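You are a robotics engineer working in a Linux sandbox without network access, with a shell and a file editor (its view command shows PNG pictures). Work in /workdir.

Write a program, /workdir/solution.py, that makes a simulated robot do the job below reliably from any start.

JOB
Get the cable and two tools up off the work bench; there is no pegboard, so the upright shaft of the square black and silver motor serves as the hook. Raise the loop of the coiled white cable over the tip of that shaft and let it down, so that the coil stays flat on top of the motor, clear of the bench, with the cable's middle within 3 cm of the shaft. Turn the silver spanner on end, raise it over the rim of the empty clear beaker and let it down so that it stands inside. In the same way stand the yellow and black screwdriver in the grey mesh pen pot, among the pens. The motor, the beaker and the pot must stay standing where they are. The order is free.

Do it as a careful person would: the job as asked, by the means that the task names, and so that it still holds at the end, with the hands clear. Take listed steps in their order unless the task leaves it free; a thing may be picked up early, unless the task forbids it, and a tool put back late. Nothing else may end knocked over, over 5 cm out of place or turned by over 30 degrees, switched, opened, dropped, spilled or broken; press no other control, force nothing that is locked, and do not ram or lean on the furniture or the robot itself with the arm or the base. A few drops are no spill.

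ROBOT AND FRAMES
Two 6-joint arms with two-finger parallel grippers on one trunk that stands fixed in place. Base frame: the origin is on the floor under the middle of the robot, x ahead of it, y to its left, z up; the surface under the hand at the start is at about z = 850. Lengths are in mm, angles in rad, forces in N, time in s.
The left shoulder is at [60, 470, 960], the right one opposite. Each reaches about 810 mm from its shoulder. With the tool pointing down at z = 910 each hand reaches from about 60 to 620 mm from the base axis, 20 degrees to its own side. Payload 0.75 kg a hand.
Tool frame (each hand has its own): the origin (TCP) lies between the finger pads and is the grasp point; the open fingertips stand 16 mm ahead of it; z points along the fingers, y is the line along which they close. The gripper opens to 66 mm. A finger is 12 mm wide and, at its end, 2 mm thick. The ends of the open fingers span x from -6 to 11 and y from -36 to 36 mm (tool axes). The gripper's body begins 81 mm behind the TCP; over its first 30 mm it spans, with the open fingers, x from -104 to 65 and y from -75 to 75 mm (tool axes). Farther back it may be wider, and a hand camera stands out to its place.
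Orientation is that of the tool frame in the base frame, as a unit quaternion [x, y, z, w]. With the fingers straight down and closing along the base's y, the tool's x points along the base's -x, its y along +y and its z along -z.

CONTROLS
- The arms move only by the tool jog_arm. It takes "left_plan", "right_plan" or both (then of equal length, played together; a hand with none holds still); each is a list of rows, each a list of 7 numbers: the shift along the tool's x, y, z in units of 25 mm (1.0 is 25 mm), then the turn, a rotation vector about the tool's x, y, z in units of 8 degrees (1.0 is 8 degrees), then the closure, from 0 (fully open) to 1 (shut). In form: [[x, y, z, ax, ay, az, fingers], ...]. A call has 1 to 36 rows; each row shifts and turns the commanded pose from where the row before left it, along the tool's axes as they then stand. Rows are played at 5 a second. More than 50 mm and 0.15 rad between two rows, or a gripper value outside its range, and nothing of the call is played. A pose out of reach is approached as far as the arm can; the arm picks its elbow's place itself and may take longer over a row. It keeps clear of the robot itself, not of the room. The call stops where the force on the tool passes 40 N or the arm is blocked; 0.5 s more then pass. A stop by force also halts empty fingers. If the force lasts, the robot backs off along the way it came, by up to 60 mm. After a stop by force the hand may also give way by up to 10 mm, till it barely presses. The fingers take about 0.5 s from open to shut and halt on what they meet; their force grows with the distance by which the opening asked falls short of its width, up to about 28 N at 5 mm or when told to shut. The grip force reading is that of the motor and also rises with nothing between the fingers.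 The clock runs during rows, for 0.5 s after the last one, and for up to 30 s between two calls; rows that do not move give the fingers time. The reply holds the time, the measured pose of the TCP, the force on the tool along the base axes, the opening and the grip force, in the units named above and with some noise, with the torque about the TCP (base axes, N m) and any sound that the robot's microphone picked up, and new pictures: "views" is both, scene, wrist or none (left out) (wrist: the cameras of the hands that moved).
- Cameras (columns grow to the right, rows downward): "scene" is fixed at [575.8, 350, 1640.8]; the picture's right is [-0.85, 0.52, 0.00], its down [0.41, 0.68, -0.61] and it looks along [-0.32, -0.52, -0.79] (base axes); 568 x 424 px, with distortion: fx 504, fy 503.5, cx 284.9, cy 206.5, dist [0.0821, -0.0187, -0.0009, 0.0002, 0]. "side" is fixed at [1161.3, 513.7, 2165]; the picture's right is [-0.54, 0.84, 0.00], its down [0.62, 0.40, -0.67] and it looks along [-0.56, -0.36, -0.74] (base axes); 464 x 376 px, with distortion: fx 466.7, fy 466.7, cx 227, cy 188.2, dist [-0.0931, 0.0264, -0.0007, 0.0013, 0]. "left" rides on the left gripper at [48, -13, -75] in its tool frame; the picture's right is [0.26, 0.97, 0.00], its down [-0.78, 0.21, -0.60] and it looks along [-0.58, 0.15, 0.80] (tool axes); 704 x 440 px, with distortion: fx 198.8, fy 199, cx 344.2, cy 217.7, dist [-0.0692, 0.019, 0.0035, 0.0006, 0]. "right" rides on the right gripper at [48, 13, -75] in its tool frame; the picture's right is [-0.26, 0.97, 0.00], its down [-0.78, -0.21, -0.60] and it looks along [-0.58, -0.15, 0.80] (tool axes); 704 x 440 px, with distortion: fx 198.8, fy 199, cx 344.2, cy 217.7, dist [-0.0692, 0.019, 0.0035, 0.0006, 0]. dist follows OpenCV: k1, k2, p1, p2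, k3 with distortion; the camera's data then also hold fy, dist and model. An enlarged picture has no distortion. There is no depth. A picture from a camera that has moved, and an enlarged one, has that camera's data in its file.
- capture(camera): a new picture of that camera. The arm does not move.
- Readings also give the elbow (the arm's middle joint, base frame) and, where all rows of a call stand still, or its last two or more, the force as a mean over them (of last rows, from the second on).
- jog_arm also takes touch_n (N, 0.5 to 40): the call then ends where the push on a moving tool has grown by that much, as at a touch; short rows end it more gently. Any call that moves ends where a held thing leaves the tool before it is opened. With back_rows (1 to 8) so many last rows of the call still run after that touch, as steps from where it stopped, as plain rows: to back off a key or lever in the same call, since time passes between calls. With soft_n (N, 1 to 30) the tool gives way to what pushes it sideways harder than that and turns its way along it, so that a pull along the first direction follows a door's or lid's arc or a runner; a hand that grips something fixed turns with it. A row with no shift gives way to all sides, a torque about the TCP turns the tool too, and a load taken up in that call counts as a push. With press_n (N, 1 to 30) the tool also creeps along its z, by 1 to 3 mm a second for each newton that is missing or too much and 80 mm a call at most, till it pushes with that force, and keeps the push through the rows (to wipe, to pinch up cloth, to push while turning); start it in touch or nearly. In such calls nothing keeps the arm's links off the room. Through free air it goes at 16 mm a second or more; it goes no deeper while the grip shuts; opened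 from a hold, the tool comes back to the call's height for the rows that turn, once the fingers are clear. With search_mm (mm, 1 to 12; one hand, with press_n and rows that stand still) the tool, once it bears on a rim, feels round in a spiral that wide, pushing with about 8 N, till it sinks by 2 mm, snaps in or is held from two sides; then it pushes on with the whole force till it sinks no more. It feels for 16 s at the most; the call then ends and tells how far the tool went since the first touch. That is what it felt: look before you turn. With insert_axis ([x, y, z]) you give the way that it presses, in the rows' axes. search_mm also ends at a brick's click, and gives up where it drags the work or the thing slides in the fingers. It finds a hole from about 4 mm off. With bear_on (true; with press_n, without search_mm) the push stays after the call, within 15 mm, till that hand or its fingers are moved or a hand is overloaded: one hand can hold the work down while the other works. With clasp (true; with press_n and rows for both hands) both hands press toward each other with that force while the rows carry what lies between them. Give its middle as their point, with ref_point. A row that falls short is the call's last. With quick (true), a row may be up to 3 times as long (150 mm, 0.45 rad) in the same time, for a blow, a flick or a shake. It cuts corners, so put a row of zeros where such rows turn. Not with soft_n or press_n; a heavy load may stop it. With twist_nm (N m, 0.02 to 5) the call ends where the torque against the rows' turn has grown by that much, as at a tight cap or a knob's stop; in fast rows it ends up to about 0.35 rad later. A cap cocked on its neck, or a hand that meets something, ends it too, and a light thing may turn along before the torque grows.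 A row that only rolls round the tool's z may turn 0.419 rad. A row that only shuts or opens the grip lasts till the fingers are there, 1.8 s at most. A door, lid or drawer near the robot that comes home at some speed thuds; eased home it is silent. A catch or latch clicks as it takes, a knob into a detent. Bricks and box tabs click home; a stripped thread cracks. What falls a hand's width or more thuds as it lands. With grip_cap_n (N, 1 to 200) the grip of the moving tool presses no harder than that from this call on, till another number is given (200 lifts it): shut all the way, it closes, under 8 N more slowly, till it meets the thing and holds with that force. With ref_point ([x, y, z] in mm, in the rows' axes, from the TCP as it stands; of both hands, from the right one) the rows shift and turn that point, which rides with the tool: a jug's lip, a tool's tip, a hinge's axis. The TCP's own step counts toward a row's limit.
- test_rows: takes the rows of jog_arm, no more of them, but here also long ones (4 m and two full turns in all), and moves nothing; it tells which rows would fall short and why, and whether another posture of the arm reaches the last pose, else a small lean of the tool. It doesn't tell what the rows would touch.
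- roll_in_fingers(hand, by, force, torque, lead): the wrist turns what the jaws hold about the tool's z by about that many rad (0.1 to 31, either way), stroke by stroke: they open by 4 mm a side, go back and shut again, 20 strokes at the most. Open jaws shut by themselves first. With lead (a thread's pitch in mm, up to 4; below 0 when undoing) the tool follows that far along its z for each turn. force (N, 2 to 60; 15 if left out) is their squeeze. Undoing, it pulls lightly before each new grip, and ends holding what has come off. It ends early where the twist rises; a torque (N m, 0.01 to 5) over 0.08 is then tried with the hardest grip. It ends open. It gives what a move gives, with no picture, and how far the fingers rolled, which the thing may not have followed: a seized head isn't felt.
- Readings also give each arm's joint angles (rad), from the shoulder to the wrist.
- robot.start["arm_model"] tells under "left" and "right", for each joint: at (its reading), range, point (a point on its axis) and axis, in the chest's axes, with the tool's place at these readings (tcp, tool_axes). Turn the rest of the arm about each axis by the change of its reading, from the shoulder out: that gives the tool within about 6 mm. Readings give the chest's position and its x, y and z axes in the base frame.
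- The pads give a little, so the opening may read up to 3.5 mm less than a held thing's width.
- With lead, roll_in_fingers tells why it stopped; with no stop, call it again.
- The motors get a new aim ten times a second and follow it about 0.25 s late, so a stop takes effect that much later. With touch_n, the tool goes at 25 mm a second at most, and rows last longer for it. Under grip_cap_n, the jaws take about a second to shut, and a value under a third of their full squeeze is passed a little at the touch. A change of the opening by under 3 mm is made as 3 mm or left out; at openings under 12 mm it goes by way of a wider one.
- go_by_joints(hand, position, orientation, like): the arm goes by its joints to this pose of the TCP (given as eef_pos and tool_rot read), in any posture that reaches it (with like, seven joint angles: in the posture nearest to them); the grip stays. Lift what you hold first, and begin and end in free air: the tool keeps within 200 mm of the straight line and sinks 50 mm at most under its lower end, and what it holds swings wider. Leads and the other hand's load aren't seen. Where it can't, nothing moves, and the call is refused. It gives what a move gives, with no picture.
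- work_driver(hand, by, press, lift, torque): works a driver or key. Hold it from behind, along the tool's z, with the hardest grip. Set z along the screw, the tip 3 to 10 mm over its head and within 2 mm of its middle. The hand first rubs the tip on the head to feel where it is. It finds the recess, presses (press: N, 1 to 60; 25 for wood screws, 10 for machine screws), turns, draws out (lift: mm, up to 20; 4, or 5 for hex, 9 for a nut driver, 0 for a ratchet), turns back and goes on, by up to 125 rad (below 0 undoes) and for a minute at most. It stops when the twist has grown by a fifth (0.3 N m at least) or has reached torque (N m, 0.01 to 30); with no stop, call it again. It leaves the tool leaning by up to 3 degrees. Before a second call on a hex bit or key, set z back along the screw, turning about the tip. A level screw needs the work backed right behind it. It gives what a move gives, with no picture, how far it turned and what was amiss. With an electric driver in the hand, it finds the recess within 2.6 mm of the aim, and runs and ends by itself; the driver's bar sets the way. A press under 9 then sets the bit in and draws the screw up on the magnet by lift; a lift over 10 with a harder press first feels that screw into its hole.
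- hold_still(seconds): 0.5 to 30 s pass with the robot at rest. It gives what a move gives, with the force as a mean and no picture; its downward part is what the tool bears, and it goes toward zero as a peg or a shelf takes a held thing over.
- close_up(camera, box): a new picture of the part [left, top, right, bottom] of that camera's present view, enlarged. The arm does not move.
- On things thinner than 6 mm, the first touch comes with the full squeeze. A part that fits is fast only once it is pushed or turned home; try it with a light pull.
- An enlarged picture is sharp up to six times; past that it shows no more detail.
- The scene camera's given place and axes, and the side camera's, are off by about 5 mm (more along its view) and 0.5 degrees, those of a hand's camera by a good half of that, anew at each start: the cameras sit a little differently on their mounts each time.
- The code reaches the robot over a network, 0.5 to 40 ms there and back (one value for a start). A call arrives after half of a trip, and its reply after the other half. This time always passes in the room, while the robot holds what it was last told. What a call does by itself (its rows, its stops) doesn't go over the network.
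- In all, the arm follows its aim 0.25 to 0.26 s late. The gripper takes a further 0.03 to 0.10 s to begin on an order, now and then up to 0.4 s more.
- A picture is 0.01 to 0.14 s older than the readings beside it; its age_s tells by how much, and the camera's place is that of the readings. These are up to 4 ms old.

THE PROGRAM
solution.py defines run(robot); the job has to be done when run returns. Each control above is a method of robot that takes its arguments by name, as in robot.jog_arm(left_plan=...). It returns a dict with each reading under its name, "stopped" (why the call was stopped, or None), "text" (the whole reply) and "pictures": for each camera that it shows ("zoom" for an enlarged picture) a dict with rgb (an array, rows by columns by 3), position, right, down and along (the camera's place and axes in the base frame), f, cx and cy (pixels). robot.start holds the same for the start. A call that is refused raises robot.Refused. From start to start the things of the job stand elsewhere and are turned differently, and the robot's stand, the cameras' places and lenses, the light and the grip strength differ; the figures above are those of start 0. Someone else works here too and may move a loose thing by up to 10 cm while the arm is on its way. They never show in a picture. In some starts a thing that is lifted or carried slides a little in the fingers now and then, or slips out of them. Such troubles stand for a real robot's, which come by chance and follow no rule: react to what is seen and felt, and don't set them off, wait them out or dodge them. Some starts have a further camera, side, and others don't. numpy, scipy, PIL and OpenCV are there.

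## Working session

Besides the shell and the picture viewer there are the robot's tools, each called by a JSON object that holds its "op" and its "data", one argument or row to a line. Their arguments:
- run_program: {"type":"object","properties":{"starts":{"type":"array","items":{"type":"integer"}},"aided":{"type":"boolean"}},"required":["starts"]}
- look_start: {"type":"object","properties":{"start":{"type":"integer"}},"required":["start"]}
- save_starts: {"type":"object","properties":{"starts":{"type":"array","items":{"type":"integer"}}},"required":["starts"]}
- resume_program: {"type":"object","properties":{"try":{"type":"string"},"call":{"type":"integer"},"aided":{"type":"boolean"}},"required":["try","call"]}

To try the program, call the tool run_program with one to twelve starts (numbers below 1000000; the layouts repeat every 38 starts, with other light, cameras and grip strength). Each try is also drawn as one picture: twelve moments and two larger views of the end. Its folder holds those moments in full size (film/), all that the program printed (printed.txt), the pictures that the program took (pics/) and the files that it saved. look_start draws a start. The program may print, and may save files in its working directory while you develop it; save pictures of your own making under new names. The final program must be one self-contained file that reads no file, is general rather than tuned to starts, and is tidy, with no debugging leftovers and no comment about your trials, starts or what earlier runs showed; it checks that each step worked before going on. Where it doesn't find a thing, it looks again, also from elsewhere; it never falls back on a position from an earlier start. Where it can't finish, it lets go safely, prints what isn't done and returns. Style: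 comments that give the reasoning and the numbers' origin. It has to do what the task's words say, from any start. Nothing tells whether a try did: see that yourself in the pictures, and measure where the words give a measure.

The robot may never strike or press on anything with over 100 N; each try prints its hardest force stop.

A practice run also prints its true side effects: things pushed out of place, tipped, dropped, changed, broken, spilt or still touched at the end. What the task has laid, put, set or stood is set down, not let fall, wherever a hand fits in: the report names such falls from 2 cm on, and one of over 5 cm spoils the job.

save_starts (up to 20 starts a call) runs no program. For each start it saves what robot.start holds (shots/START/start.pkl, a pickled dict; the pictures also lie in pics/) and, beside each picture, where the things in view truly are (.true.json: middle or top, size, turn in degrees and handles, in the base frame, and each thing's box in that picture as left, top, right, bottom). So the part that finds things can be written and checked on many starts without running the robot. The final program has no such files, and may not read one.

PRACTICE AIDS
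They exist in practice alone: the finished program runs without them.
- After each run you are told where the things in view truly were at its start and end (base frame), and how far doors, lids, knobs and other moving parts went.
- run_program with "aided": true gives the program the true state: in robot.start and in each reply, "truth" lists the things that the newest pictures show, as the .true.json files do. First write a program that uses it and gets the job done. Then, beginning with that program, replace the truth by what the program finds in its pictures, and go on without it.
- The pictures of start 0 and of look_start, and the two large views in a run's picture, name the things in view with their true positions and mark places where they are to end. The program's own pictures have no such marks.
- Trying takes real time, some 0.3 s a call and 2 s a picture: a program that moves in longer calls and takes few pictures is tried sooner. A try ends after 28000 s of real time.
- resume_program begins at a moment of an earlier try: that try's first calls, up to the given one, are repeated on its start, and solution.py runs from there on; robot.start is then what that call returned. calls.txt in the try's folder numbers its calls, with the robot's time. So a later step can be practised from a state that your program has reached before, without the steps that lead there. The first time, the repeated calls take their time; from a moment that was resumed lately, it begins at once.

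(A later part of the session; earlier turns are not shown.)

View /workdir/runs/008_start4/film.png

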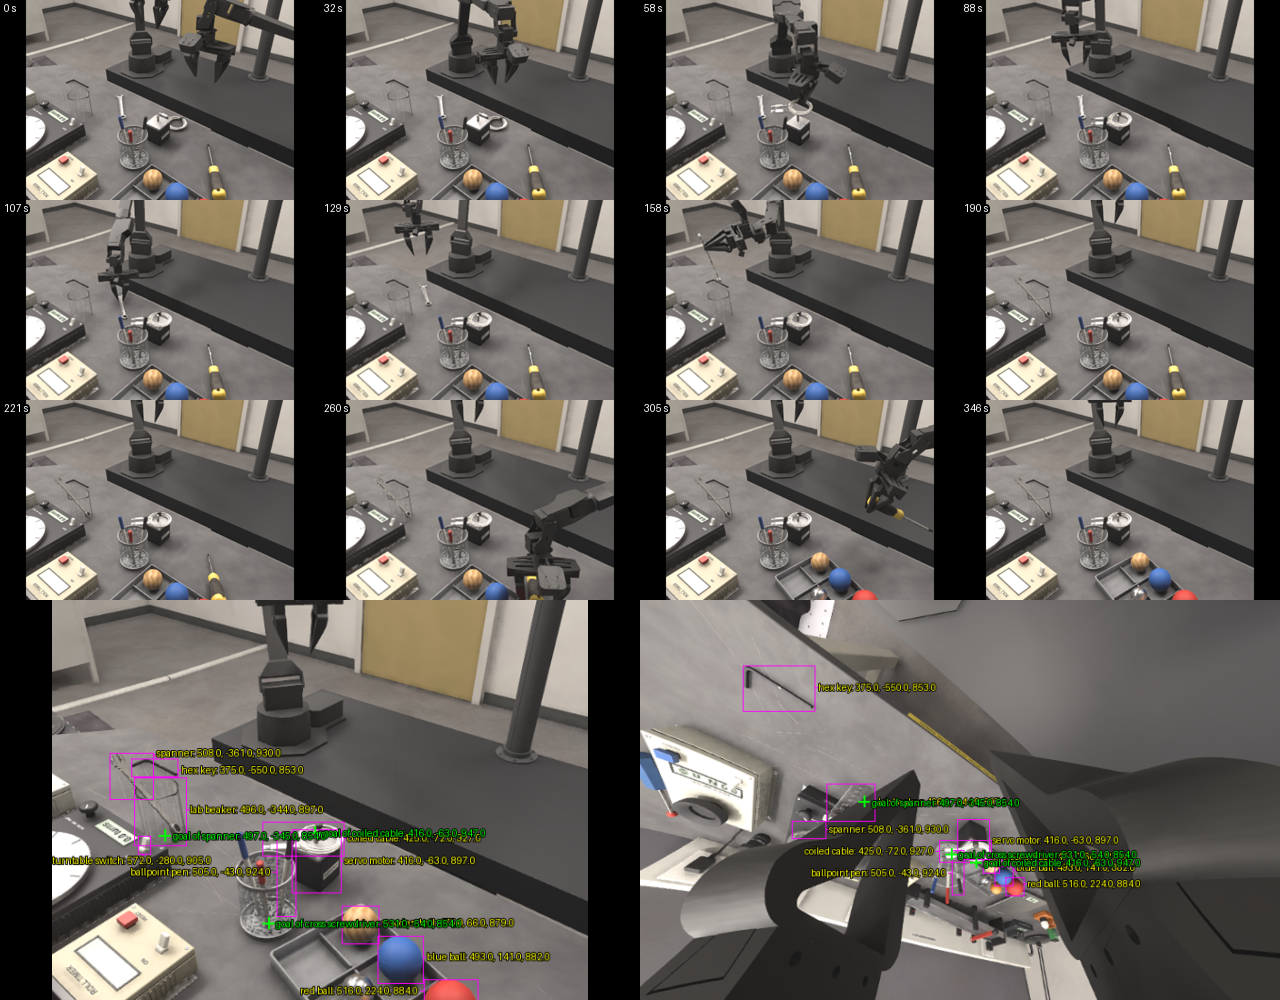

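```bash
cd /workdir/dev; ls; wc -l src/*; cat mk.sh; cat src/a_geom.py src/b_see.py
```

```text
aided.py
base0.py
dbg.py
evglob.py
exp1.py
geo.py
hand.py
hov.py
lg.py
logger.py
mk.sh
mod.py
plantest.py
sfm.py
src
src_old1
tune.py
util.py
  170 src/a_geom.py
  271 src/b_see.py
   99 src/c_arm.py
  233 src/d_plan.py
  331 src/e_job.py
 1104 total
#!/bin/bash
# usage: mk.sh [log|scene|final]
cd /workdir/dev
for f in a_geom b_see c_arm d_plan e_job; do cat src/$f.py; echo; echo; done > ../solution.py
[ "$1" != final ] && cat logger.py >> ../solution.py
[ "$1" = scene ] && sed -i 's/^_SCENE_ONLY=False/_SCENE_ONLY=True/' ../solution.py
python -m py_compile ../solution.py && wc -l ../solution.py
import itertools
from dataclasses import dataclass

import cv2
import numpy as np
from scipy.spatial import ConvexHull
from scipy.spatial.transform import Rotation

BENCH = 850.0
UP = np.array([0.0, 0.0, 1.0])
RING_R, RING_TUBE, RING_TO_MIDDLE = 30.0, 5.5, 21.5
MOTOR_H, SHAFT_H = 70.0, 94.0
RIM = {"beaker": (34.5, 95.0), "pot": (38.5, 97.0)}
FLOOR = 4.0
LENGTH = {"spanner": 172.0, "screwdriver": 204.0}
REST = {"cable": 6.0, "spanner": 4.0, "screwdriver": 15.0}
TARGET = {"cable": "motor", "spanner": "beaker", "screwdriver": "pot"}


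def unit(v):
    return v / np.linalg.norm(v, axis=-1, keepdims=True)


def level(angle):
    return np.array([np.cos(angle), np.sin(angle), 0.0])


def bearing(v):
    return np.arctan2(v[1], v[0])


def rot_y(a):
    c, s = np.cos(a), np.sin(a)
    return np.array([[c, 0, s], [0, 1, 0], [-s, 0, c]])


def rot_z(a):
    c, s = np.cos(a), np.sin(a)
    return np.array([[c, -s, 0], [s, c, 0], [0, 0, 1]])


def turn(vector):
    return Rotation.from_rotvec(vector).as_matrix()


def turn_between(a, b):
    return Rotation.from_matrix(b @ a.T).as_rotvec()


def flat_distance(a, b):
    return np.linalg.norm((a - b)[:2])


@dataclass
class Pose:
    p: np.ndarray
    R: np.ndarray

    def __matmul__(self, other):
        return Pose(self.p + self.R @ other.p, self.R @ other.R)

    def inverse(self):
        return Pose(-self.R.T @ self.p, self.R.T)

    def apply(self, points):
        return self.p + np.asarray(points, float) @ self.R.T

    def shifted(self, by):
        return Pose(self.p + by, self.R)

    def toward(self, other, t):
        return Pose(self.p + t * (other.p - self.p), turn(t * turn_between(self.R, other.R)) @ self.R)


def lying(x, y, z, yaw):
    return Pose(np.array([x, y, z], float), rot_z(yaw))


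def pen_rods():
    return [(15.5 * level(a) + FLOOR * UP, 41 * level(a) + 144 * UP, 5) for a in np.radians([0, 120, 240])]


BODY = {
    "cable": [((0, 0, -6), (0, 0, 8), 35), ((35, 12, 0), (88, 12, 0), 7), ((35, -12, 0), (88, -12, 0), 7)],
    "spanner": [((-87, 0, 0), (87, 0, 0), 6), ((-73, 0, -3), (-73, 0, 4), 15), ((77, 0, -3), (77, 0, 5), 11)],
    "screwdriver": [((-102, 0, 0), (11, 0, 0), 17), ((11, 0, 0), (102, 0, 0), 3)],
    "motor": [((0, 0, 0), (0, 0, MOTOR_H), 38), ((0, 0, 0), (0, 0, SHAFT_H), 4)],
    "beaker": [((0, 0, 0), (0, 0, 95), 38)],
    "pot": [((0, 0, 0), (0, 0, 98), 41)] + pen_rods(),
    "stood tool": [((0, 0, 95), (0, 0, 195), 70)],
}


def rods(name, pose):
    return [(pose.apply(a), pose.apply(b), r) for a, b, r in BODY[name]]


def rod_distance(points, rod):
    a, b, radius = rod
    length = np.linalg.norm(b - a)
    offset = points - (a + b) / 2
    along = offset @ ((b - a) / length)
    radial = np.sqrt(np.maximum((offset ** 2).sum(-1) - along ** 2, 0)) - radius
    axial = np.abs(along) - length / 2
    return np.hypot(np.maximum(radial, 0), np.maximum(axial, 0)) + np.minimum(np.maximum(radial, axial), 0)


def carried_balls(name):
    if name == "cable":
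        ring = [(*RING_R * level(a), RING_TUBE) for a in np.arange(12) * np.pi / 6]
        return np.array(ring + [(x, y, 0, 6) for x in (58, 80) for y in (-13, 13)])
    half = LENGTH[name] / 2
    return np.array([(x, 0, 0, (17 if x < 11 else 3) if name == "screwdriver" else 10)
                     for x in np.linspace(-half + 10, half - 4, 12)])


UPPER_ARM, FOREARM, HAND, KINK = 305.9, 300.0, 199.7, 0.1974
JOINT_LOW = np.array([-3.05, -1.81, 0.55, -3.05, 0.2, -3.05])
JOINT_HIGH = np.array([3.05, 1.22, 2.75, 3.05, 2.19, 3.05])


def forward(shoulder, q):
    heading = rot_z(q[0])
    elbow = shoulder + UPPER_ARM * (heading @ rot_y(q[1] + KINK))[:, 2]
    forearm = heading @ rot_y(q[1] + q[2])
    R = forearm @ rot_z(q[3]) @ rot_y(q[4]) @ rot_z(q[5])
    return Pose(elbow + FOREARM * forearm[:, 2] + HAND * R[:, 2], R), elbow


def inverse(shoulder, pose):
    w = pose.p - HAND * pose.R[:, 2] - shoulder
    bend = np.arccos(np.clip((w @ w - UPPER_ARM ** 2 - FOREARM ** 2) / (2 * UPPER_ARM * FOREARM), -1, 1))
    lift = (np.arctan2(np.hypot(w[0], w[1]), w[2]) - KINK
            - np.arctan2(FOREARM * np.sin(bend), UPPER_ARM + FOREARM * np.cos(bend)))
    M = (rot_z(bearing(w)) @ rot_y(lift + bend + KINK)).T @ pose.R
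    return np.array([bearing(w), lift, bend + KINK, np.arctan2(M[1, 2], M[0, 2]),
                     np.arccos(np.clip(M[2, 2], -1, 1)), np.arctan2(M[2, 1], -M[2, 0])])


def joint_room(q):
    return min((q - JOINT_LOW).min(), (JOINT_HIGH - q).min())


def pointing(heading, lean=0.0, flipped=False):
    return rot_z(heading) @ rot_y(np.pi - lean) @ rot_z(np.pi * flipped)


def hand_blocks(side, opening):
    def block(*ends):
        return np.array([[x, y, end[4]] for end in ends for x in end[:2] for y in end[2:4]], float)

    blocks = []
    for sign in (1, -1):
        tip, root = sign * (opening / 2 + np.array([[0, 2], [0, 21]]))
        blocks += [block((-5, 7, *tip, 16), (-29, 31, *root, -50)), block((-29, 31, *root, -50), (-24, 26, *root, -81))]
    y = 13 if side == "right" else -13
    return blocks + [block((-27, 27, -75, 75, -81), (-27, 27, -75, 75, -106)),
                     block((46, 65, y - 9, y + 9, -73), (27, 65, y - 9, y + 9, -95)),
                     block((-104, -60, -22, 22, -88), (-104, -25, -22, 22, -132)),
                     block((-25, 25, -30, 30, -106), (-25, 25, -30, 30, -220))]


def fill(block, spacing=16):
    corners = block.reshape(2, 2, 2, 3)
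    weights = []
    for axis in range(3):
        edge = np.linalg.norm(np.diff(corners, axis=axis), axis=-1).max()
        t = np.linspace(0, 1, int(edge / spacing) + 2)
        weights.append(np.stack([1 - t, t], 1))
    return np.einsum("ai,bj,ck,ijkx->abcx", *weights, corners).reshape(-1, 3)
EDGE, EDGE_ACROSS, LIGHT, SHINE, SHADE, YELLOW, CAP, NEW = range(8)


class View:
    def __init__(self, picture, hidden=()):
        self.rgb = picture["rgb"]
        self.place = np.array(picture["position"], float)
        self.axes = np.array([picture[key] for key in ("right", "down", "along")], float)
        self.focal = np.array([picture["f"], picture.get("fy", picture["f"])])
        self.centre = np.array([picture["cx"], picture["cy"]])
        self.dist = picture.get("dist", np.zeros(5))
        self.size = np.array(self.rgb.shape[1::-1])
        self.clear = np.full(self.rgb.shape[:2], 255, np.uint8)
        for points in hidden:
            pixels = self.project(points)
            pixels = pixels[pixels[:, 0] > -1e4]
            if len(pixels) > 2:
                cv2.fillConvexPoly(self.clear, cv2.convexHull(pixels.astype(np.int32)), 0)

    def project(self, points):
        seen = (np.asarray(points, float) - self.place) @ self.axes.T
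        x, y = np.moveaxis(seen[..., :2] / np.maximum(seen[..., 2:], 1e-3), -1, 0)
        k1, k2, p1, p2, k3 = self.dist
        r2 = x * x + y * y
        gain = 1 + r2 * (k1 + r2 * (k2 + r2 * k3))
        bent = np.stack([x * gain + 2 * p1 * x * y + p2 * (r2 + 2 * x * x),
                         y * gain + 2 * p2 * x * y + p1 * (r2 + 2 * y * y)], -1)
        limit = 2.2 * ((np.maximum(self.centre, self.size - self.centre) / self.focal) ** 2).sum()
        return np.where((r2 < limit)[..., None], self.centre + self.focal * bent, -1e5)


def blur(image, sigma):
    return cv2.GaussianBlur(image, (0, 0), sigma)


def cues(log, earlier, clear, grain):
    usual = (log[clear] if clear.any() else log[0])[::7]
    bright = edged = blur(log.mean(2), 0.7)
    new = np.zeros_like(bright)
    if earlier is not None:
        change = blur(log - earlier, 0.8)
        change -= cv2.medianBlur(np.clip(128.5 + 200 * change, 0, 255).astype(np.uint8), 61) / np.float32(200) - 0.64
        edged = change.mean(2)
        new = np.clip((np.sqrt((change ** 2).mean(2)) - 0.03) / 0.15, 0, 1)
    gx, gy = (cv2.Sobel(edged, cv2.CV_32F, *order, scale=1 / 8) for order in ((1, 0), (0, 1)))
    xx, yy, xy = (blur(product, 0.9) for product in (gx * gx, gy * gy, gx * gy))
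    energy = xx + yy + 0.02 ** 2
    light = np.tanh((bright - np.median(usual.mean(1))) / 0.5)
    disc = cv2.getStructuringElement(cv2.MORPH_ELLIPSE, (2 * round(4 / grain) + 1,) * 2)
    shine, shade = (np.tanh(cv2.morphologyEx(bright, hat, disc) / 0.1) for hat in (cv2.MORPH_TOPHAT, cv2.MORPH_BLACKHAT))
    r, g, b = np.moveaxis(blur(log, 1.0) - np.median(usual - usual.mean(1, keepdims=True), 0), -1, 0)
    yellow = np.clip((g - b - np.abs(r - g - 0.1) - 0.1) / 0.25, 0, 1)
    cap = np.clip((np.maximum(r - np.maximum(g, b), b - r) - 0.15) / 0.25, 0, 1)
    return (xx - yy) / energy, 2 * xy / energy, light, shine, shade, yellow, cap, new


class Patch:
    def __init__(self, view, centre, radius, earlier=None):
        self.place = view.place
        along = unit(centre - view.place)
        right = unit(np.cross(view.axes[1], along))
        self.axes = np.array([right, np.cross(along, right), along])
        distance = np.linalg.norm(centre - view.place)
        grain = np.clip(distance / view.focal[0], 1.0, 1.8)
        self.focal, self.half = distance / grain, int(radius / grain)
        steps = np.arange(-self.half, self.half + 1) / self.focal
        rays = along + steps[None, :, None] * right + steps[:, None, None] * self.axes[1]

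        def resample(source):
            pixels = source.project(source.place + rays).astype(np.float32)
            shrink = source.focal[0] / self.focal
            rgb = blur(source.rgb, 0.4 * shrink) if shrink > 1.3 else source.rgb
            rgb = cv2.remap(rgb, pixels, None, cv2.INTER_LINEAR, borderMode=cv2.BORDER_REPLICATE)
            clear = cv2.erode(cv2.remap(source.clear, pixels, None, cv2.INTER_NEAREST), np.ones((5, 5), np.uint8))
            return np.log(rgb + np.float32(12)), clear > 0

        self.log, clear = resample(view)
        earlier, was_clear = resample(earlier) if earlier else (None, True)
        clear &= was_clear
        clear[[0, -1]] = clear[:, [0, -1]] = False
        self.clear = clear.astype(np.float32)
        self.cues = np.concatenate([cue * clear for cue in cues(self.log, earlier, clear, grain)]).astype(np.float32)

    def share(self, points):
        seen = (points - self.place) @ self.axes.T
        pixels = self.half + self.focal * seen[:, :2] / np.maximum(seen[:, 2:], 1)
        return float(cv2.remap(self.clear, pixels.astype(np.float32)[None], None, cv2.INTER_NEAREST).mean())

    def score(self, model, R, places):
        points, tangents = model.points @ R.T, model.tangents @ R.T
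        rays = points + places.mean(0) - self.place
        across = unit(np.cross(tangents, rays) + 1e-9)
        points = points + model.offsets[:, None] * across + model.lifts[:, None] * np.cross(tangents, across)
        points, rays, tangents = points @ self.axes.T, rays @ self.axes.T, tangents @ self.axes.T
        run = tangents[:, :2] * rays[:, 2:] - rays[:, :2] * tangents[:, 2:]
        double = 2 * np.arctan2(run[:, 1], run[:, 0])
        weights = model.weights * np.select([model.cues == EDGE, model.cues == EDGE_ACROSS],
                                            [-np.cos(double), -np.sin(double)], 1)
        origins, points = ((places - self.place) @ self.axes.T).astype(np.float32), points.astype(np.float32)
        scale = np.float32(self.focal) / np.maximum(origins[:, 2:] + points[:, 2], 1)
        u = (origins[:, :1] + points[:, 0]) * scale + self.half
        v = np.clip((origins[:, 1:2] + points[:, 1]) * scale + self.half, 0, 2 * self.half)
        v += (model.cues * (2 * self.half + 1)).astype(np.float32)
        return cv2.remap(self.cues, u, v, cv2.INTER_LINEAR) @ weights.astype(np.float32)


def segment(a, b, count, thick=0):
    points = np.linspace(a, b, count)
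    return [(point, unit(points[-1] - points[0]), thick) for point in points]


def axis(low, high, count, thick=0, y=0):
    return segment((low, y, 0), (high, y, 0), count, thick)


def circle(centre, radius, count, span=(0, 360)):
    angles = np.radians(span[0] + (np.arange(count) + 0.5) / count * (span[1] - span[0]))
    return [(centre + radius * level(a), level(a + np.pi / 2), 0) for a in angles]


def square(half, z, count):
    corners = [half * 2 ** 0.5 * level(a) + z * UP for a in np.radians([45, 135, 225, 315, 45])]
    return [spot for a, b in zip(corners, corners[1:]) for spot in segment(a + (b - a) / 6, b + (a - b) / 6, count)]


def pens(low, high, count):
    return [spot for a, b, _ in pen_rods() for spot in segment(a + low * (b - a), a + high * (b - a), count)]


class Model:
    def __init__(self, period, *parts):
        rows, self.marks = [], []
        for spots, *marks in parts:
            for cue, offset, weight in marks:
                self.marks.append((cue, offset, weight))
                sides = {-offset, offset}
                channels = (EDGE, EDGE_ACROSS) if cue == EDGE else (cue,)
                rows += [(*point, *tangent, side, max(thick ** 2 - side ** 2, 0) ** 0.5, channel,
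                          weight / len(spots) / len(sides), len(self.marks) - 1)
                         for (point, tangent, thick), side, channel in itertools.product(spots, sides, channels)]
        table = np.array(rows)
        self.points, self.tangents = table[:, :3], table[:, 3:6]
        self.offsets, self.lifts, self.cues = table[:, 6], table[:, 7], table[:, 8].astype(int)
        counted = (self.cues != EDGE_ACROSS) & (table[:, 9] > 0)
        self.weights = table[:, 9] / table[counted, 9].sum()
        self.part = table[:, 10].astype(int)
        self.outline = self.points[counted]
        self.reach = np.hypot(*self.outline[:, :2].T).max()
        self.period = np.radians(period)


MODELS = {
    "cable": Model(
        360,
        (circle((0, 0, 0), RING_R, 14, (-70, 250)), (EDGE, RING_TUBE, 3), (LIGHT, 0, 4), (LIGHT, 10, -4)),
        (axis(57, 71, 2, y=12.5) + axis(57, 71, 2, y=-12.5), (EDGE, 6, 1.2), (LIGHT, 0, 1.8), (LIGHT, 12, -1))),
    "spanner": Model(
        360,
        (segment((-52, 7.5, 0), (60, 5.2, 0), 7) + segment((-52, -7.5, 0), (60, -5.2, 0), 7), (EDGE, 0, 2)),
        (axis(-52, 60, 6), (LIGHT, 2, 1.5), (SHINE, 3, 1), (LIGHT, 11, -0.7), (EDGE, 19, -0.5), (YELLOW, 0, -2)),
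        (axis(-115, -97, 2) + axis(97, 115, 2), (EDGE, 5, -0.7)),
        (circle((75.5, 0, 1), 8.5, 8, (-140, 140)), (EDGE, 0, 2), (SHINE, 0, 0.3)),
        (circle((75.5, 0, 1), 2, 2), (SHINE, 0, -0.4), (SHADE, 0, 1)),
        (circle((-72, 0, 0), 12.5, 3, (50, 145)) + circle((-72, 0, 0), 12.5, 3, (-145, -50)),
         (EDGE, 0, 0.7), (SHINE, 0, 1.2), (LIGHT, 0, 0.3))),
    "screwdriver": Model(
        360,
        (axis(-96, -88, 2, 13), (YELLOW, 6, 2), (YELLOW, 23, -2)),
        (axis(-55, -25, 2, 16), (YELLOW, 0, -2), (LIGHT, 6, -0.5)),
        (axis(-6, 6, 2, 13), (YELLOW, 7, 3), (YELLOW, 21, -2)),
        (axis(-114, 24, 2), (YELLOW, 0, -1.5)),
        (axis(-85, 0, 5), (EDGE, 16, 0.8)),
        (axis(24, 96, 7), (EDGE, 2, 2.4), (SHINE, 0, 1.8))),
    "motor": Model(
        90,
        (square(27, MOTOR_H - 1, 3), (EDGE, 0, 4)),
        (square(21, MOTOR_H, 2), (LIGHT, 0, 3)),
        (square(34, MOTOR_H - 4, 2), (LIGHT, 0, -2)),
        (square(27, 3, 2), (EDGE, 0, 1.5)),
        (square(24, 35, 2), (LIGHT, 0, -1)),
        (segment((0, 0, MOTOR_H + 5), (0, 0, SHAFT_H - 4), 2), (EDGE, 3.5, 1.3), (SHADE, 3, 0.7))),
    "beaker": Model(
        0,
        (circle((0, 0, 95), 34, 24), (EDGE, 0, 2.5), (SHADE, 0, 5), (SHADE, 4, -2.5), (SHINE, 0, -1)),
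        (circle((0, 0, 2), 32, 12), (EDGE, 0, 1.2)),
        (segment((0, 0, 15), (0, 0, 80), 5), (EDGE, 32.5, 1.7), (SHADE, 32.5, 0.5))),
    "pot": Model(
        120,
        (circle((0, 0, 97), 39, 20), (EDGE, 0, 3), (SHINE, 0, 4), (SHINE, 4.5, -1.5)),
        (circle((0, 0, 3), 39, 12), (EDGE, 0, 2.5)),
        (pens(0.8, 0.95, 2), (CAP, 0, 3), (CAP, 10, -2), (EDGE, 4, 1.5), (LIGHT, 0, -1.5)),
        (pens(0.25, 0.65, 3), (EDGE, 3, 1.5), (LIGHT, 0, 1))),
}


RAISED = {
    "cable": MODELS["cable"],
    "spanner": Model(
        360,
        (segment((-52, 7, 0), (60, 5.2, 0), 7) + segment((-52, -7, 0), (60, -5.2, 0), 7), (EDGE, 1, 3)),
        (axis(-52, 60, 10), (NEW, 0, 4), (NEW, 13, -3)),
        (circle((75.5, 0, 1), 8.5, 8), (NEW, 0, 1.5)),
        (circle((-72, 0, 0), 11.5, 3, (50, 145)) + circle((-72, 0, 0), 11.5, 3, (-145, -50)), (NEW, 0, 1.5)),
        (axis(-110, -98, 3) + axis(98, 110, 3), (NEW, 0, -3))),
    "screwdriver": Model(
        360,
        (axis(-96, -88, 2, 13), (YELLOW, 6, 2), (YELLOW, 23, -2)),
        (axis(-6, 6, 2, 13), (YELLOW, 7, 3), (YELLOW, 21, -2)),
        (axis(-50, -35, 2, 16), (YELLOW, 0, -1)),
        (axis(30, 98, 8), (EDGE, 2, 2.5), (NEW, 0, 2.5), (NEW, 8, -2), (YELLOW, 0, -2)),
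        (axis(110, 122, 3), (NEW, 0, -1))),
}


def grid(spans, steps):
    axes = [np.arange(-int(span / step), int(span / step) + 1) * step for span, step in zip(spans, steps)]
    return np.stack(np.meshgrid(*axes, indexing="ij"), -1).reshape(-1, len(axes))


def fit(patches, model, pose, shift, twist, step=3.0, doubt=0.02):
    spans = np.array([*shift, *twist], float)
    steps = step * np.array([1, 1, 1, *[1 / model.reach] * 3])
    best, window = np.zeros(6), spans
    for _ in range(3):
        moves, turns = best[:3] + grid(window[:3], steps[:3]), best[3:] + grid(window[3:], steps[3:])
        scores = np.array([sum(patch.score(model, R, pose.p + moves) for patch in patches) for R in turn(turns) @ pose.R])
        away = ((moves / (spans[:3] + 1e-9)) ** 2).sum(1) + ((turns / (spans[3:] + 1e-9)) ** 2).sum(1)[:, None]
        k, n = np.unravel_index(np.argmax(scores - doubt * away), scores.shape)
        best = np.concatenate([moves[n], turns[k]])
        window, steps = 1.01 * steps * (spans > 0), steps / 2
    return float(scores[k, n]), Pose(pose.p + best[:3], turn(best[3:]) @ pose.R)


def search(patch, model, centre, spans, count=8):
    found = []
    step = 6.0 / model.reach
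    yaws = np.linspace(0, model.period, int(model.period / step) + 1, endpoint=False)
    tiles = np.ceil(np.array(spans) / 72).astype(int)
    half = np.array(spans) / tiles
    for i, j in np.ndindex(*tiles):
        places = centre + (*((2 * np.array([i, j]) + 1 - tiles) * half), 0) + grid((*(half + 2), 0), (4, 4, 1))
        if patch.share(places[::37]) == 0:
            continue
        scores = np.array([patch.score(model, rot_z(yaw), places) for yaw in yaws])
        best, turned = scores.max(0), scores.argmax(0)
        for _ in range(3):
            n = best.argmax()
            found.append((best[n], Pose(places[n], rot_z(yaws[turned[n]]))))
            best[np.linalg.norm(places - places[n], axis=1) < 12] = -1
    found.sort(key=lambda item: -item[0])
    twist = (0, 0, step if model.period else 0)
    return sorted((fit([patch], model, pose, (4, 4, 0), twist, 2.0, 0) for _, pose in found[:count]), key=lambda item: -item[0])


def share(patch, model, pose):
    return patch.share(pose.apply(model.outline))


def leaning(patch, name, end, foot):
    found = []
    feet = grid((32, 32, 0), (4, 4, 1))
    rolls = (0, 45, 90, 135) if name == "spanner" else (0,)
    for angles in itertools.product(range(0, 360, 10), (10, 18, 24, 30, 35), rolls):
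        heading, lean, roll = np.radians(angles)
        frame = rot_z(heading) @ rot_y(lean) @ rot_z(roll)
        inside = np.maximum(np.linalg.norm(feet, axis=1), np.linalg.norm(feet + 92 * np.tan(lean) * level(heading), axis=1)) < 38
        places = foot + feet[inside] + LENGTH[name] / 2 * frame[:, 2]
        R = frame @ rot_y(end * np.pi / 2)
        scores = patch.score(RAISED[name], R, places)
        found.append((scores.max(), Pose(places[scores.argmax()], R)))
    return fit([patch], RAISED[name], max(found, key=lambda item: item[0])[1], (4, 4, 4), (0.06, 0.06, 0))
```

```bash
cd /workdir/dev; cat src/c_arm.py src/d_plan.py
```

```text
class Setback(Exception):
    pass


OPEN = 66.0
HELD_WIDTH = {"cable": (6, 16), "spanner": (8, 21), "screwdriver": (22, 38)}


class Arm:
    def __init__(self, robot, side):
        self.robot, self.side = robot, side
        sign = 1 if side == "left" else -1
        start = robot.start
        self.shoulder = np.array(start["chest position"]) + start["arm_model"][side]["point"][1]
        self.parked = Pose(np.array([190.0, 300 * sign, BENCH + 280]), pointing(-0.9 * sign))
        self.closure = 0.0
        self.shapes = {}
        self.read(start)
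        self.aim = self.pose

    def read(self, reply):
        self.pose = Pose(np.array(reply[self.side + "_eef_pos"]),
                         Rotation.from_quat(reply[self.side + "_tool_rot"]).as_matrix())
        self.opening = reply[self.side + "_gripper_width"]

    def joints(self, pose):
        return inverse(self.shoulder, pose)

    def slack(self, pose):
        return joint_room(self.joints(pose))

    def shape(self, opening):
        key = round(opening / 4)
        if key not in self.shapes:
            blocks = [fill(b) for b in hand_blocks(self.side, 4 * key)]
            self.shapes[key] = np.concatenate(blocks[:4]), np.concatenate(blocks[4:])
        return self.shapes[key]

    def solids(self):
        elbow = forward(self.shoulder, self.joints(self.pose))[1]
        cube = 35 * np.array(list(itertools.product((-1, 1), repeat=3)))
        links = [np.concatenate([elbow + cube, end + cube]) for end in (self.shoulder, self.pose.apply((0, 0, -HAND)))]
        return [self.pose.apply(fill(block)) for block in hand_blocks(self.side, self.opening)] + links

    def holds(self, name):
        return self.closure == 1 and HELD_WIDTH[name][0] < self.opening < HELD_WIDTH[name][1]

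    def play(self, poses, closures=None, **options):
        rows, last = [], self.aim
        for pose, closure in zip(poses, closures or [self.closure] * len(poses)):
            step = last.inverse() @ pose
            rows.append([*(step.p / 25).tolist(), *(np.degrees(turn_between(np.eye(3), step.R)) / 8).tolist(), closure])
            last = pose
        self.closure = rows[-1][6]
        for first in range(0, len(rows), 36):
            reply = self.robot.jog_arm(**{self.side + "_plan": rows[first:first + 36]}, views="none", **options)
            self.read(reply)
            if reply["stopped"]:
                self.aim = self.pose
                raise Setback(f"the {self.side} arm was {reply['stopped']}")
        self.aim = Pose(self.pose.p, last.R)

    def glide(self, poses, speed):
        sag = self.aim.R @ self.pose.R.T
        poses = [self.aim] + [Pose(pose.p, sag @ pose.R) for pose in poses]
        cost = np.cumsum([0] + [max(np.linalg.norm(b.p - a.p), 240 * np.linalg.norm(turn_between(a.R, b.R))) + 1e-6
                                for a, b in zip(poses, poses[1:])])
        count = int(1.5 * cost[-1] / speed) + 1
        t = np.arange(1, count + 1) / count
        places = np.interp((3 * t ** 2 - 2 * t ** 3) * cost[-1], cost, np.arange(len(poses)))
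        first = np.minimum(places.astype(int), len(poses) - 2)
        self.play([poses[i].toward(poses[i + 1], s - i) for i, s in zip(first, places)])

    def move(self, pose, speed=18.0):
        self.glide([pose], speed)
        self.settle(pose)

    def settle(self, pose):
        for _ in range(3):
            if flat_distance(pose.p, self.pose.p) < 2.5 and abs(pose.p[2] - self.pose.p[2]) < 8:
                break
            self.glide([pose], 18.0)

    def set_fingers(self, opening):
        self.play([self.aim] * 3, [1 - opening / OPEN] * 3)

    def press(self, rows, closure):
        self.play([self.aim] * rows, [closure] * rows, press_n=3, insert_axis=(-UP @ self.aim.R).tolist())

    def lower(self, pose):
        for _ in range(12):
            height = self.pose.p[2]
            rows = int(np.clip((height - pose.p[2]) / 1.5 + 4, 6, 16))
            self.press(rows, self.closure)
            if height - self.pose.p[2] < 0.2 * rows or self.pose.p[2] < pose.p[2] - 25:
                break
            if self.pose.p[2] > pose.p[2] + 20 and flat_distance(self.pose.p, pose.p) > 4:
                self.glide([pose.shifted((self.pose.p - pose.p) * UP)], 18)
        return self.pose.p[2] - pose.p[2]
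CLUTTER_TOP = BENCH + 80
ABOVE_ALL = BENCH + 160
SAFE_GAP = 8.0
GOOD_GAP = 30.0
GRIP_OPENING = {"cable": 34.0, "spanner": 42.0, "screwdriver": 62.0}
LET_GO = {"cable": 20.0, "spanner": 40.0, "screwdriver": 56.0}


class Room:
    def __init__(self, things, stood, arms, arm, without=()):
        self.arm = arm
        self.rods = [rod for name, pose in things.items() if name not in without for rod in rods(name, pose)]
        self.rods += [rod for name in stood for rod in rods("stood tool", things[name])]
        self.rods.append((np.zeros(3), 2000 * UP, 40))
        for other in arms:
            self.rods.append((other.shoulder - 130 * UP, other.shoulder + 40 * UP, 85))
            if other is not arm:
                tool = other.pose
                wrist = tool.apply((0, 0, -HAND))
                elbow = forward(other.shoulder, other.joints(tool))[1]
                self.rods += [(tool.apply((0, 0, 16)), tool.apply((0, 0, -81)), 70),
                              (tool.apply((-15, 0, -75)), tool.apply((-15, 0, -135)), 110),
                              (tool.p, wrist, 50), (wrist, elbow, 50), (elbow, other.shoulder, 50)]
        self.bounds = [(np.minimum(a, b) - r, np.maximum(a, b) + r) for a, b, r in self.rods]
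        corners = [pose.p[:2] for pose in things.values()] + [a.shoulder[:2] for a in arms]
        self.sides = ConvexHull(corners + [(-100, 0)]).equations

    def over_clutter(self, points):
        inside = 45 - (points[:, :2] @ self.sides[:, :2].T + self.sides[:, 2]).max(1)
        return np.maximum(np.maximum(inside, points[:, 2] - CLUTTER_TOP), SAFE_GAP).min()

    def limbs(self, tool, opening):
        fingers, body = (tool.apply(points) for points in self.arm.shape(opening))
        elbow = forward(self.arm.shoulder, self.arm.joints(tool))[1]
        return fingers, body, np.linspace(tool.apply((0, 0, -HAND)), elbow, 8)

    def ball_gap(self, points, radii):
        low, high = points.min(0) - 35 - GOOD_GAP, points.max(0) + 35 + GOOD_GAP
        near = [rod for rod, (a, b) in zip(self.rods, self.bounds) if (a < high).all() and (b > low).all()]
        return min([GOOD_GAP] + [(rod_distance(points, rod) - radii).min() for rod in near])

    def gap(self, tool, opening, load=None):
        fingers, body, forearm = self.limbs(tool, opening)
        gaps = [body[:, 2].min() - BENCH, self.over_clutter(body),
                self.ball_gap(np.concatenate([fingers, body]), 0), self.ball_gap(forearm, 35)]
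        if load is not None:
            gaps.append(self.ball_gap(tool.apply(load[:, :3]), load[:, 3]))
        return min(gaps)

    def way(self, goal, opening, load=None):
        arm = self.arm
        hanging = np.array([(0, 0, 16)] + ([] if load is None else list(load[:, :3])))

        def margins(poses):
            return (min(self.gap(pose, opening, load) for pose in poses),
                    min([ABOVE_ALL] + [pose.apply(hanging)[:, 2].min() for pose in poses]))

        q0, q1 = arm.joints(arm.pose), arm.joints(goal)
        t = np.linspace(0, 1, int(np.abs(q1 - q0).max() / 0.07) + 8)[1:-1]
        end_gap, end_height = margins([arm.pose, goal])
        options = []
        for arch in (0, 0.1, 0.2, 0.35, 0.5, 0.7):
            path = q0 + np.outer(t, q1 - q0)
            path[:, 1] -= arch * np.sin(np.pi * t) ** 0.6
            poses = [forward(arm.shoulder, q)[0] for q in path]
            gap, height = margins(poses)
            if gap > end_gap - 3 and height > end_height - 3:
                return poses + [goal]
            if gap > min(SAFE_GAP, end_gap - 3):
                options.append((gap + (height - end_height) / 3, poses))
        if not options:
            raise Setback("there is no free way for the arm")
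        return max(options, key=lambda option: option[0])[1] + [goal]

    def clear_share(self, tool, camera, points):
        fingers, body, forearm = self.limbs(tool, 20)
        solid = np.concatenate([fingers, body, forearm]) - camera
        radii = np.repeat([5, 12, 40], [len(fingers), len(body), len(forearm)])[:, None]
        along = solid @ unit(points - camera).T
        aside = (solid ** 2).sum(1)[:, None] - along ** 2
        hidden = ((aside < radii ** 2) & (along < np.linalg.norm(points - camera, axis=1))).any(0)
        return 1 - hidden.mean()


def raised(arm, pose, most):
    for lift in np.arange(most, 0, -10.0):
        if arm.slack(pose.shifted(lift * UP)) > 0.06:
            return pose.shifted(lift * UP)
    return pose


def lookout(arm, R, spot):
    for height, inward in itertools.product((ABOVE_ALL, ABOVE_ALL - 30, ABOVE_ALL - 60), range(0, 81, 20)):
        back = (height - spot[2]) / -R[2, 2] + 16
        pose = Pose(spot - back * R[:, 2] + inward * unit((arm.shoulder - spot) * (1, 1, 0)), R)
        if arm.slack(pose) > 0.06:
            return pose
    raise Setback("the hand cannot get a view of it")


def shortfall(gap):
    return np.inf if gap < SAFE_GAP - 4 else ((GOOD_GAP - gap) / 10) ** 2


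def strain(arm, poses):
    slack = min(arm.slack(pose) for pose in poses)
    return np.inf if slack < 0.08 else 30 * max(0.4 - slack, 0) ** 2


def grasps(name):
    half = GRIP_OPENING[name] / 2 + 2
    tips = np.array([(x, y, 16) for x in (-5, 7) for y in (-half, half)])

    def grasp(spot, heading, lean, flipped, roll=0.0):
        R = turn(roll * level(heading)) @ pointing(heading, lean, flipped)
        depth = (REST[name] + (tips @ R[2]).min() - R[2, 0]) / R[2, 2]
        return Pose(spot - R @ (1, 0, depth), R)

    if name == "cable":
        angles, leans = np.radians(np.arange(60, 301, 20)), np.radians([0, 12, 24, 32, 38])
        for angle, side, lean in itertools.product(angles, (1, -1), leans):
            cost = 2 * lean + 0.8 * (abs(angle - np.pi) - 0.9) ** 2
            yield cost, grasp(RING_R * level(angle), angle + side * np.pi / 2, lean, False)
        return
    if name == "spanner":
        spots, rolls = (-40, 40), (0,)
    else:
        spots, rolls = (-60, -70), np.radians([0, 10, -10, 18, -18])
    for spot, roll, lean, flipped in itertools.product(spots, rolls, np.radians([-20, -10, 0, 10, 20, 30]), (True, False)):
        cost = 4 * abs(lean) + 7 * abs(roll) + 0.7 * (not flipped) + 0.5 * (spot != spots[0])
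        yield cost, grasp(np.array([spot, 0, 0]), np.pi * (spot > 0), lean, flipped, roll)


TILT = {"spanner": np.radians(12), "screwdriver": np.radians(8)}
FOOT_BACK = {"spanner": 9.0, "screwdriver": 2.0}
HOVER = {"cable": 48.0, "spanner": 130.0, "screwdriver": 158.0}


@dataclass
class Placing:
    cost: float
    down: Pose
    above: Pose
    away: Pose


def tool_ends(name, held):
    end = 1 if name == "screwdriver" or held.R[:, 0] @ held.p > 0 else -1
    return np.outer((end, -end), (LENGTH[name] / 2, 0, 0))


def placings(name, held, target):
    if name == "cable":
        for yaw in np.radians(np.arange(0, 360, 15)):
            flat = rot_z(yaw) @ (np.eye(3) if held.R[2, 2] < 0 else np.diag([1.0, -1, -1]))
            off_finger = unit((flat @ held.R.T @ held.p) * (1, 1, 0))
            ring = Pose(target.p + (MOTOR_H + REST[name]) * UP - 8 * level(yaw) - 2 * off_finger, flat)
            down = ring @ held.inverse()
            yield Placing(0, down, down.shifted(HOVER[name] * UP), down.shifted(40 * UP))
        return
    tip, top = held.apply(tool_ends(name, held))
    along = unit(tip - top)
    across = unit(np.cross((0, 0, 1), along))
    in_hand = np.stack([along, across, np.cross(along, across)])
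    askews = np.radians([0, 30, -30] if name == "screwdriver" else [0])
    for heading, askew in itertools.product(np.radians(np.arange(0, 360, 15)), askews):
        toward = heading + askew
        cost = abs(askew)
        if name == "screwdriver":
            cost += (1 + np.cos(3 * (toward - bearing(target.R[:, 0])))) ** 2
        way = -np.cos(TILT[name]) * UP - np.sin(TILT[name]) * level(toward)
        side = unit(np.cross(level(heading), way))
        R = np.stack([way, side, np.cross(way, side)], 1) @ in_hand
        down = Pose(target.p + FLOOR * UP - FOOT_BACK[name] * level(toward) - R @ tip, R)
        yield Placing(cost, down, down.shifted(HOVER[name] * UP), down.shifted(-40 * R[:, 2] + 10 * UP))


def load_balls(name, held):
    balls = carried_balls(name)
    return np.column_stack([held.apply(balls[:, :3]), balls[:, 3]])


def best_placing(room, cameras, name, held, target, start, habit=0.15, limit=np.inf, shun=()):
    arm, options = room.arm, []
    q0 = arm.joints(start)
    for placing in placings(name, held, target):
        q = arm.joints(placing.above)
        if joint_room(q) > 0.08:
            placing.cost += strain(arm, [placing.above, placing.down, placing.away]) + habit * np.abs(q - q0)[3:].sum()
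            placing.cost += 20 * sum(np.linalg.norm(turn_between(R, placing.above.R)) < 0.45 for R in shun)
            options.append(placing)
    load = load_balls(name, held)
    mouth = target.apply([(*32 * level(a)[:2], 85) for a in np.arange(8) * np.pi / 4])
    best = None
    for placing in sorted(options, key=lambda option: option.cost):
        if placing.cost >= limit:
            break
        if name == "cable":
            plugs = placing.down.apply(load[-4:, :3])
            gap = min(room.gap(placing.above, LET_GO[name]) + 12, room.ball_gap(plugs, 6) + 12, room.over_clutter(plugs) + 8)
        else:
            gap = min(room.gap(placing.down, LET_GO[name]), room.gap(placing.away, LET_GO[name]) + 8)
        placing.cost += shortfall(min(gap, GOOD_GAP))
        if placing.cost >= limit:
            continue
        shares = [min(room.clear_share(placing.above, camera, points) for points in (placing.above.apply(load[:, :3]), mouth))
                  for camera in cameras]
        placing.cost += 8 * (1 - max(shares)) ** 2 + 2 * (1 - min(shares)) ** 2
        if placing.cost < limit:
            best, limit = placing, placing.cost
    return best


def best_grasp(rooms, cameras, name, thing, target, tried, habit=0.0):
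    options = []
    for room in rooms:
        for cost, grip in grasps(name):
            tool = thing @ grip
            cost += strain(room.arm, [tool, tool.shifted(60 * UP)])
            cost += sum(side == room.arm.side and np.allclose(grip.R, old.R) for side, old in tried)
            options.append((cost + habit * np.linalg.norm(turn_between(room.arm.pose.R, tool.R)), room, grip))
    best, limit = None, np.inf
    for cost, room, grip in sorted(options, key=lambda option: option[0]):
        if cost >= limit:
            break
        tool = thing @ grip
        cost += shortfall(min(room.gap(tool.shifted(lift * UP), GRIP_OPENING[name]) for lift in (0, 70)))
        placing = cost < limit and best_placing(room, cameras, name, grip.inverse(), target, tool, limit=limit - cost)
        if placing:
            best, limit = (room.arm, grip), cost + placing.cost
    if best is None:
        raise Setback("no hand can take it from where it lies")
    return best
```

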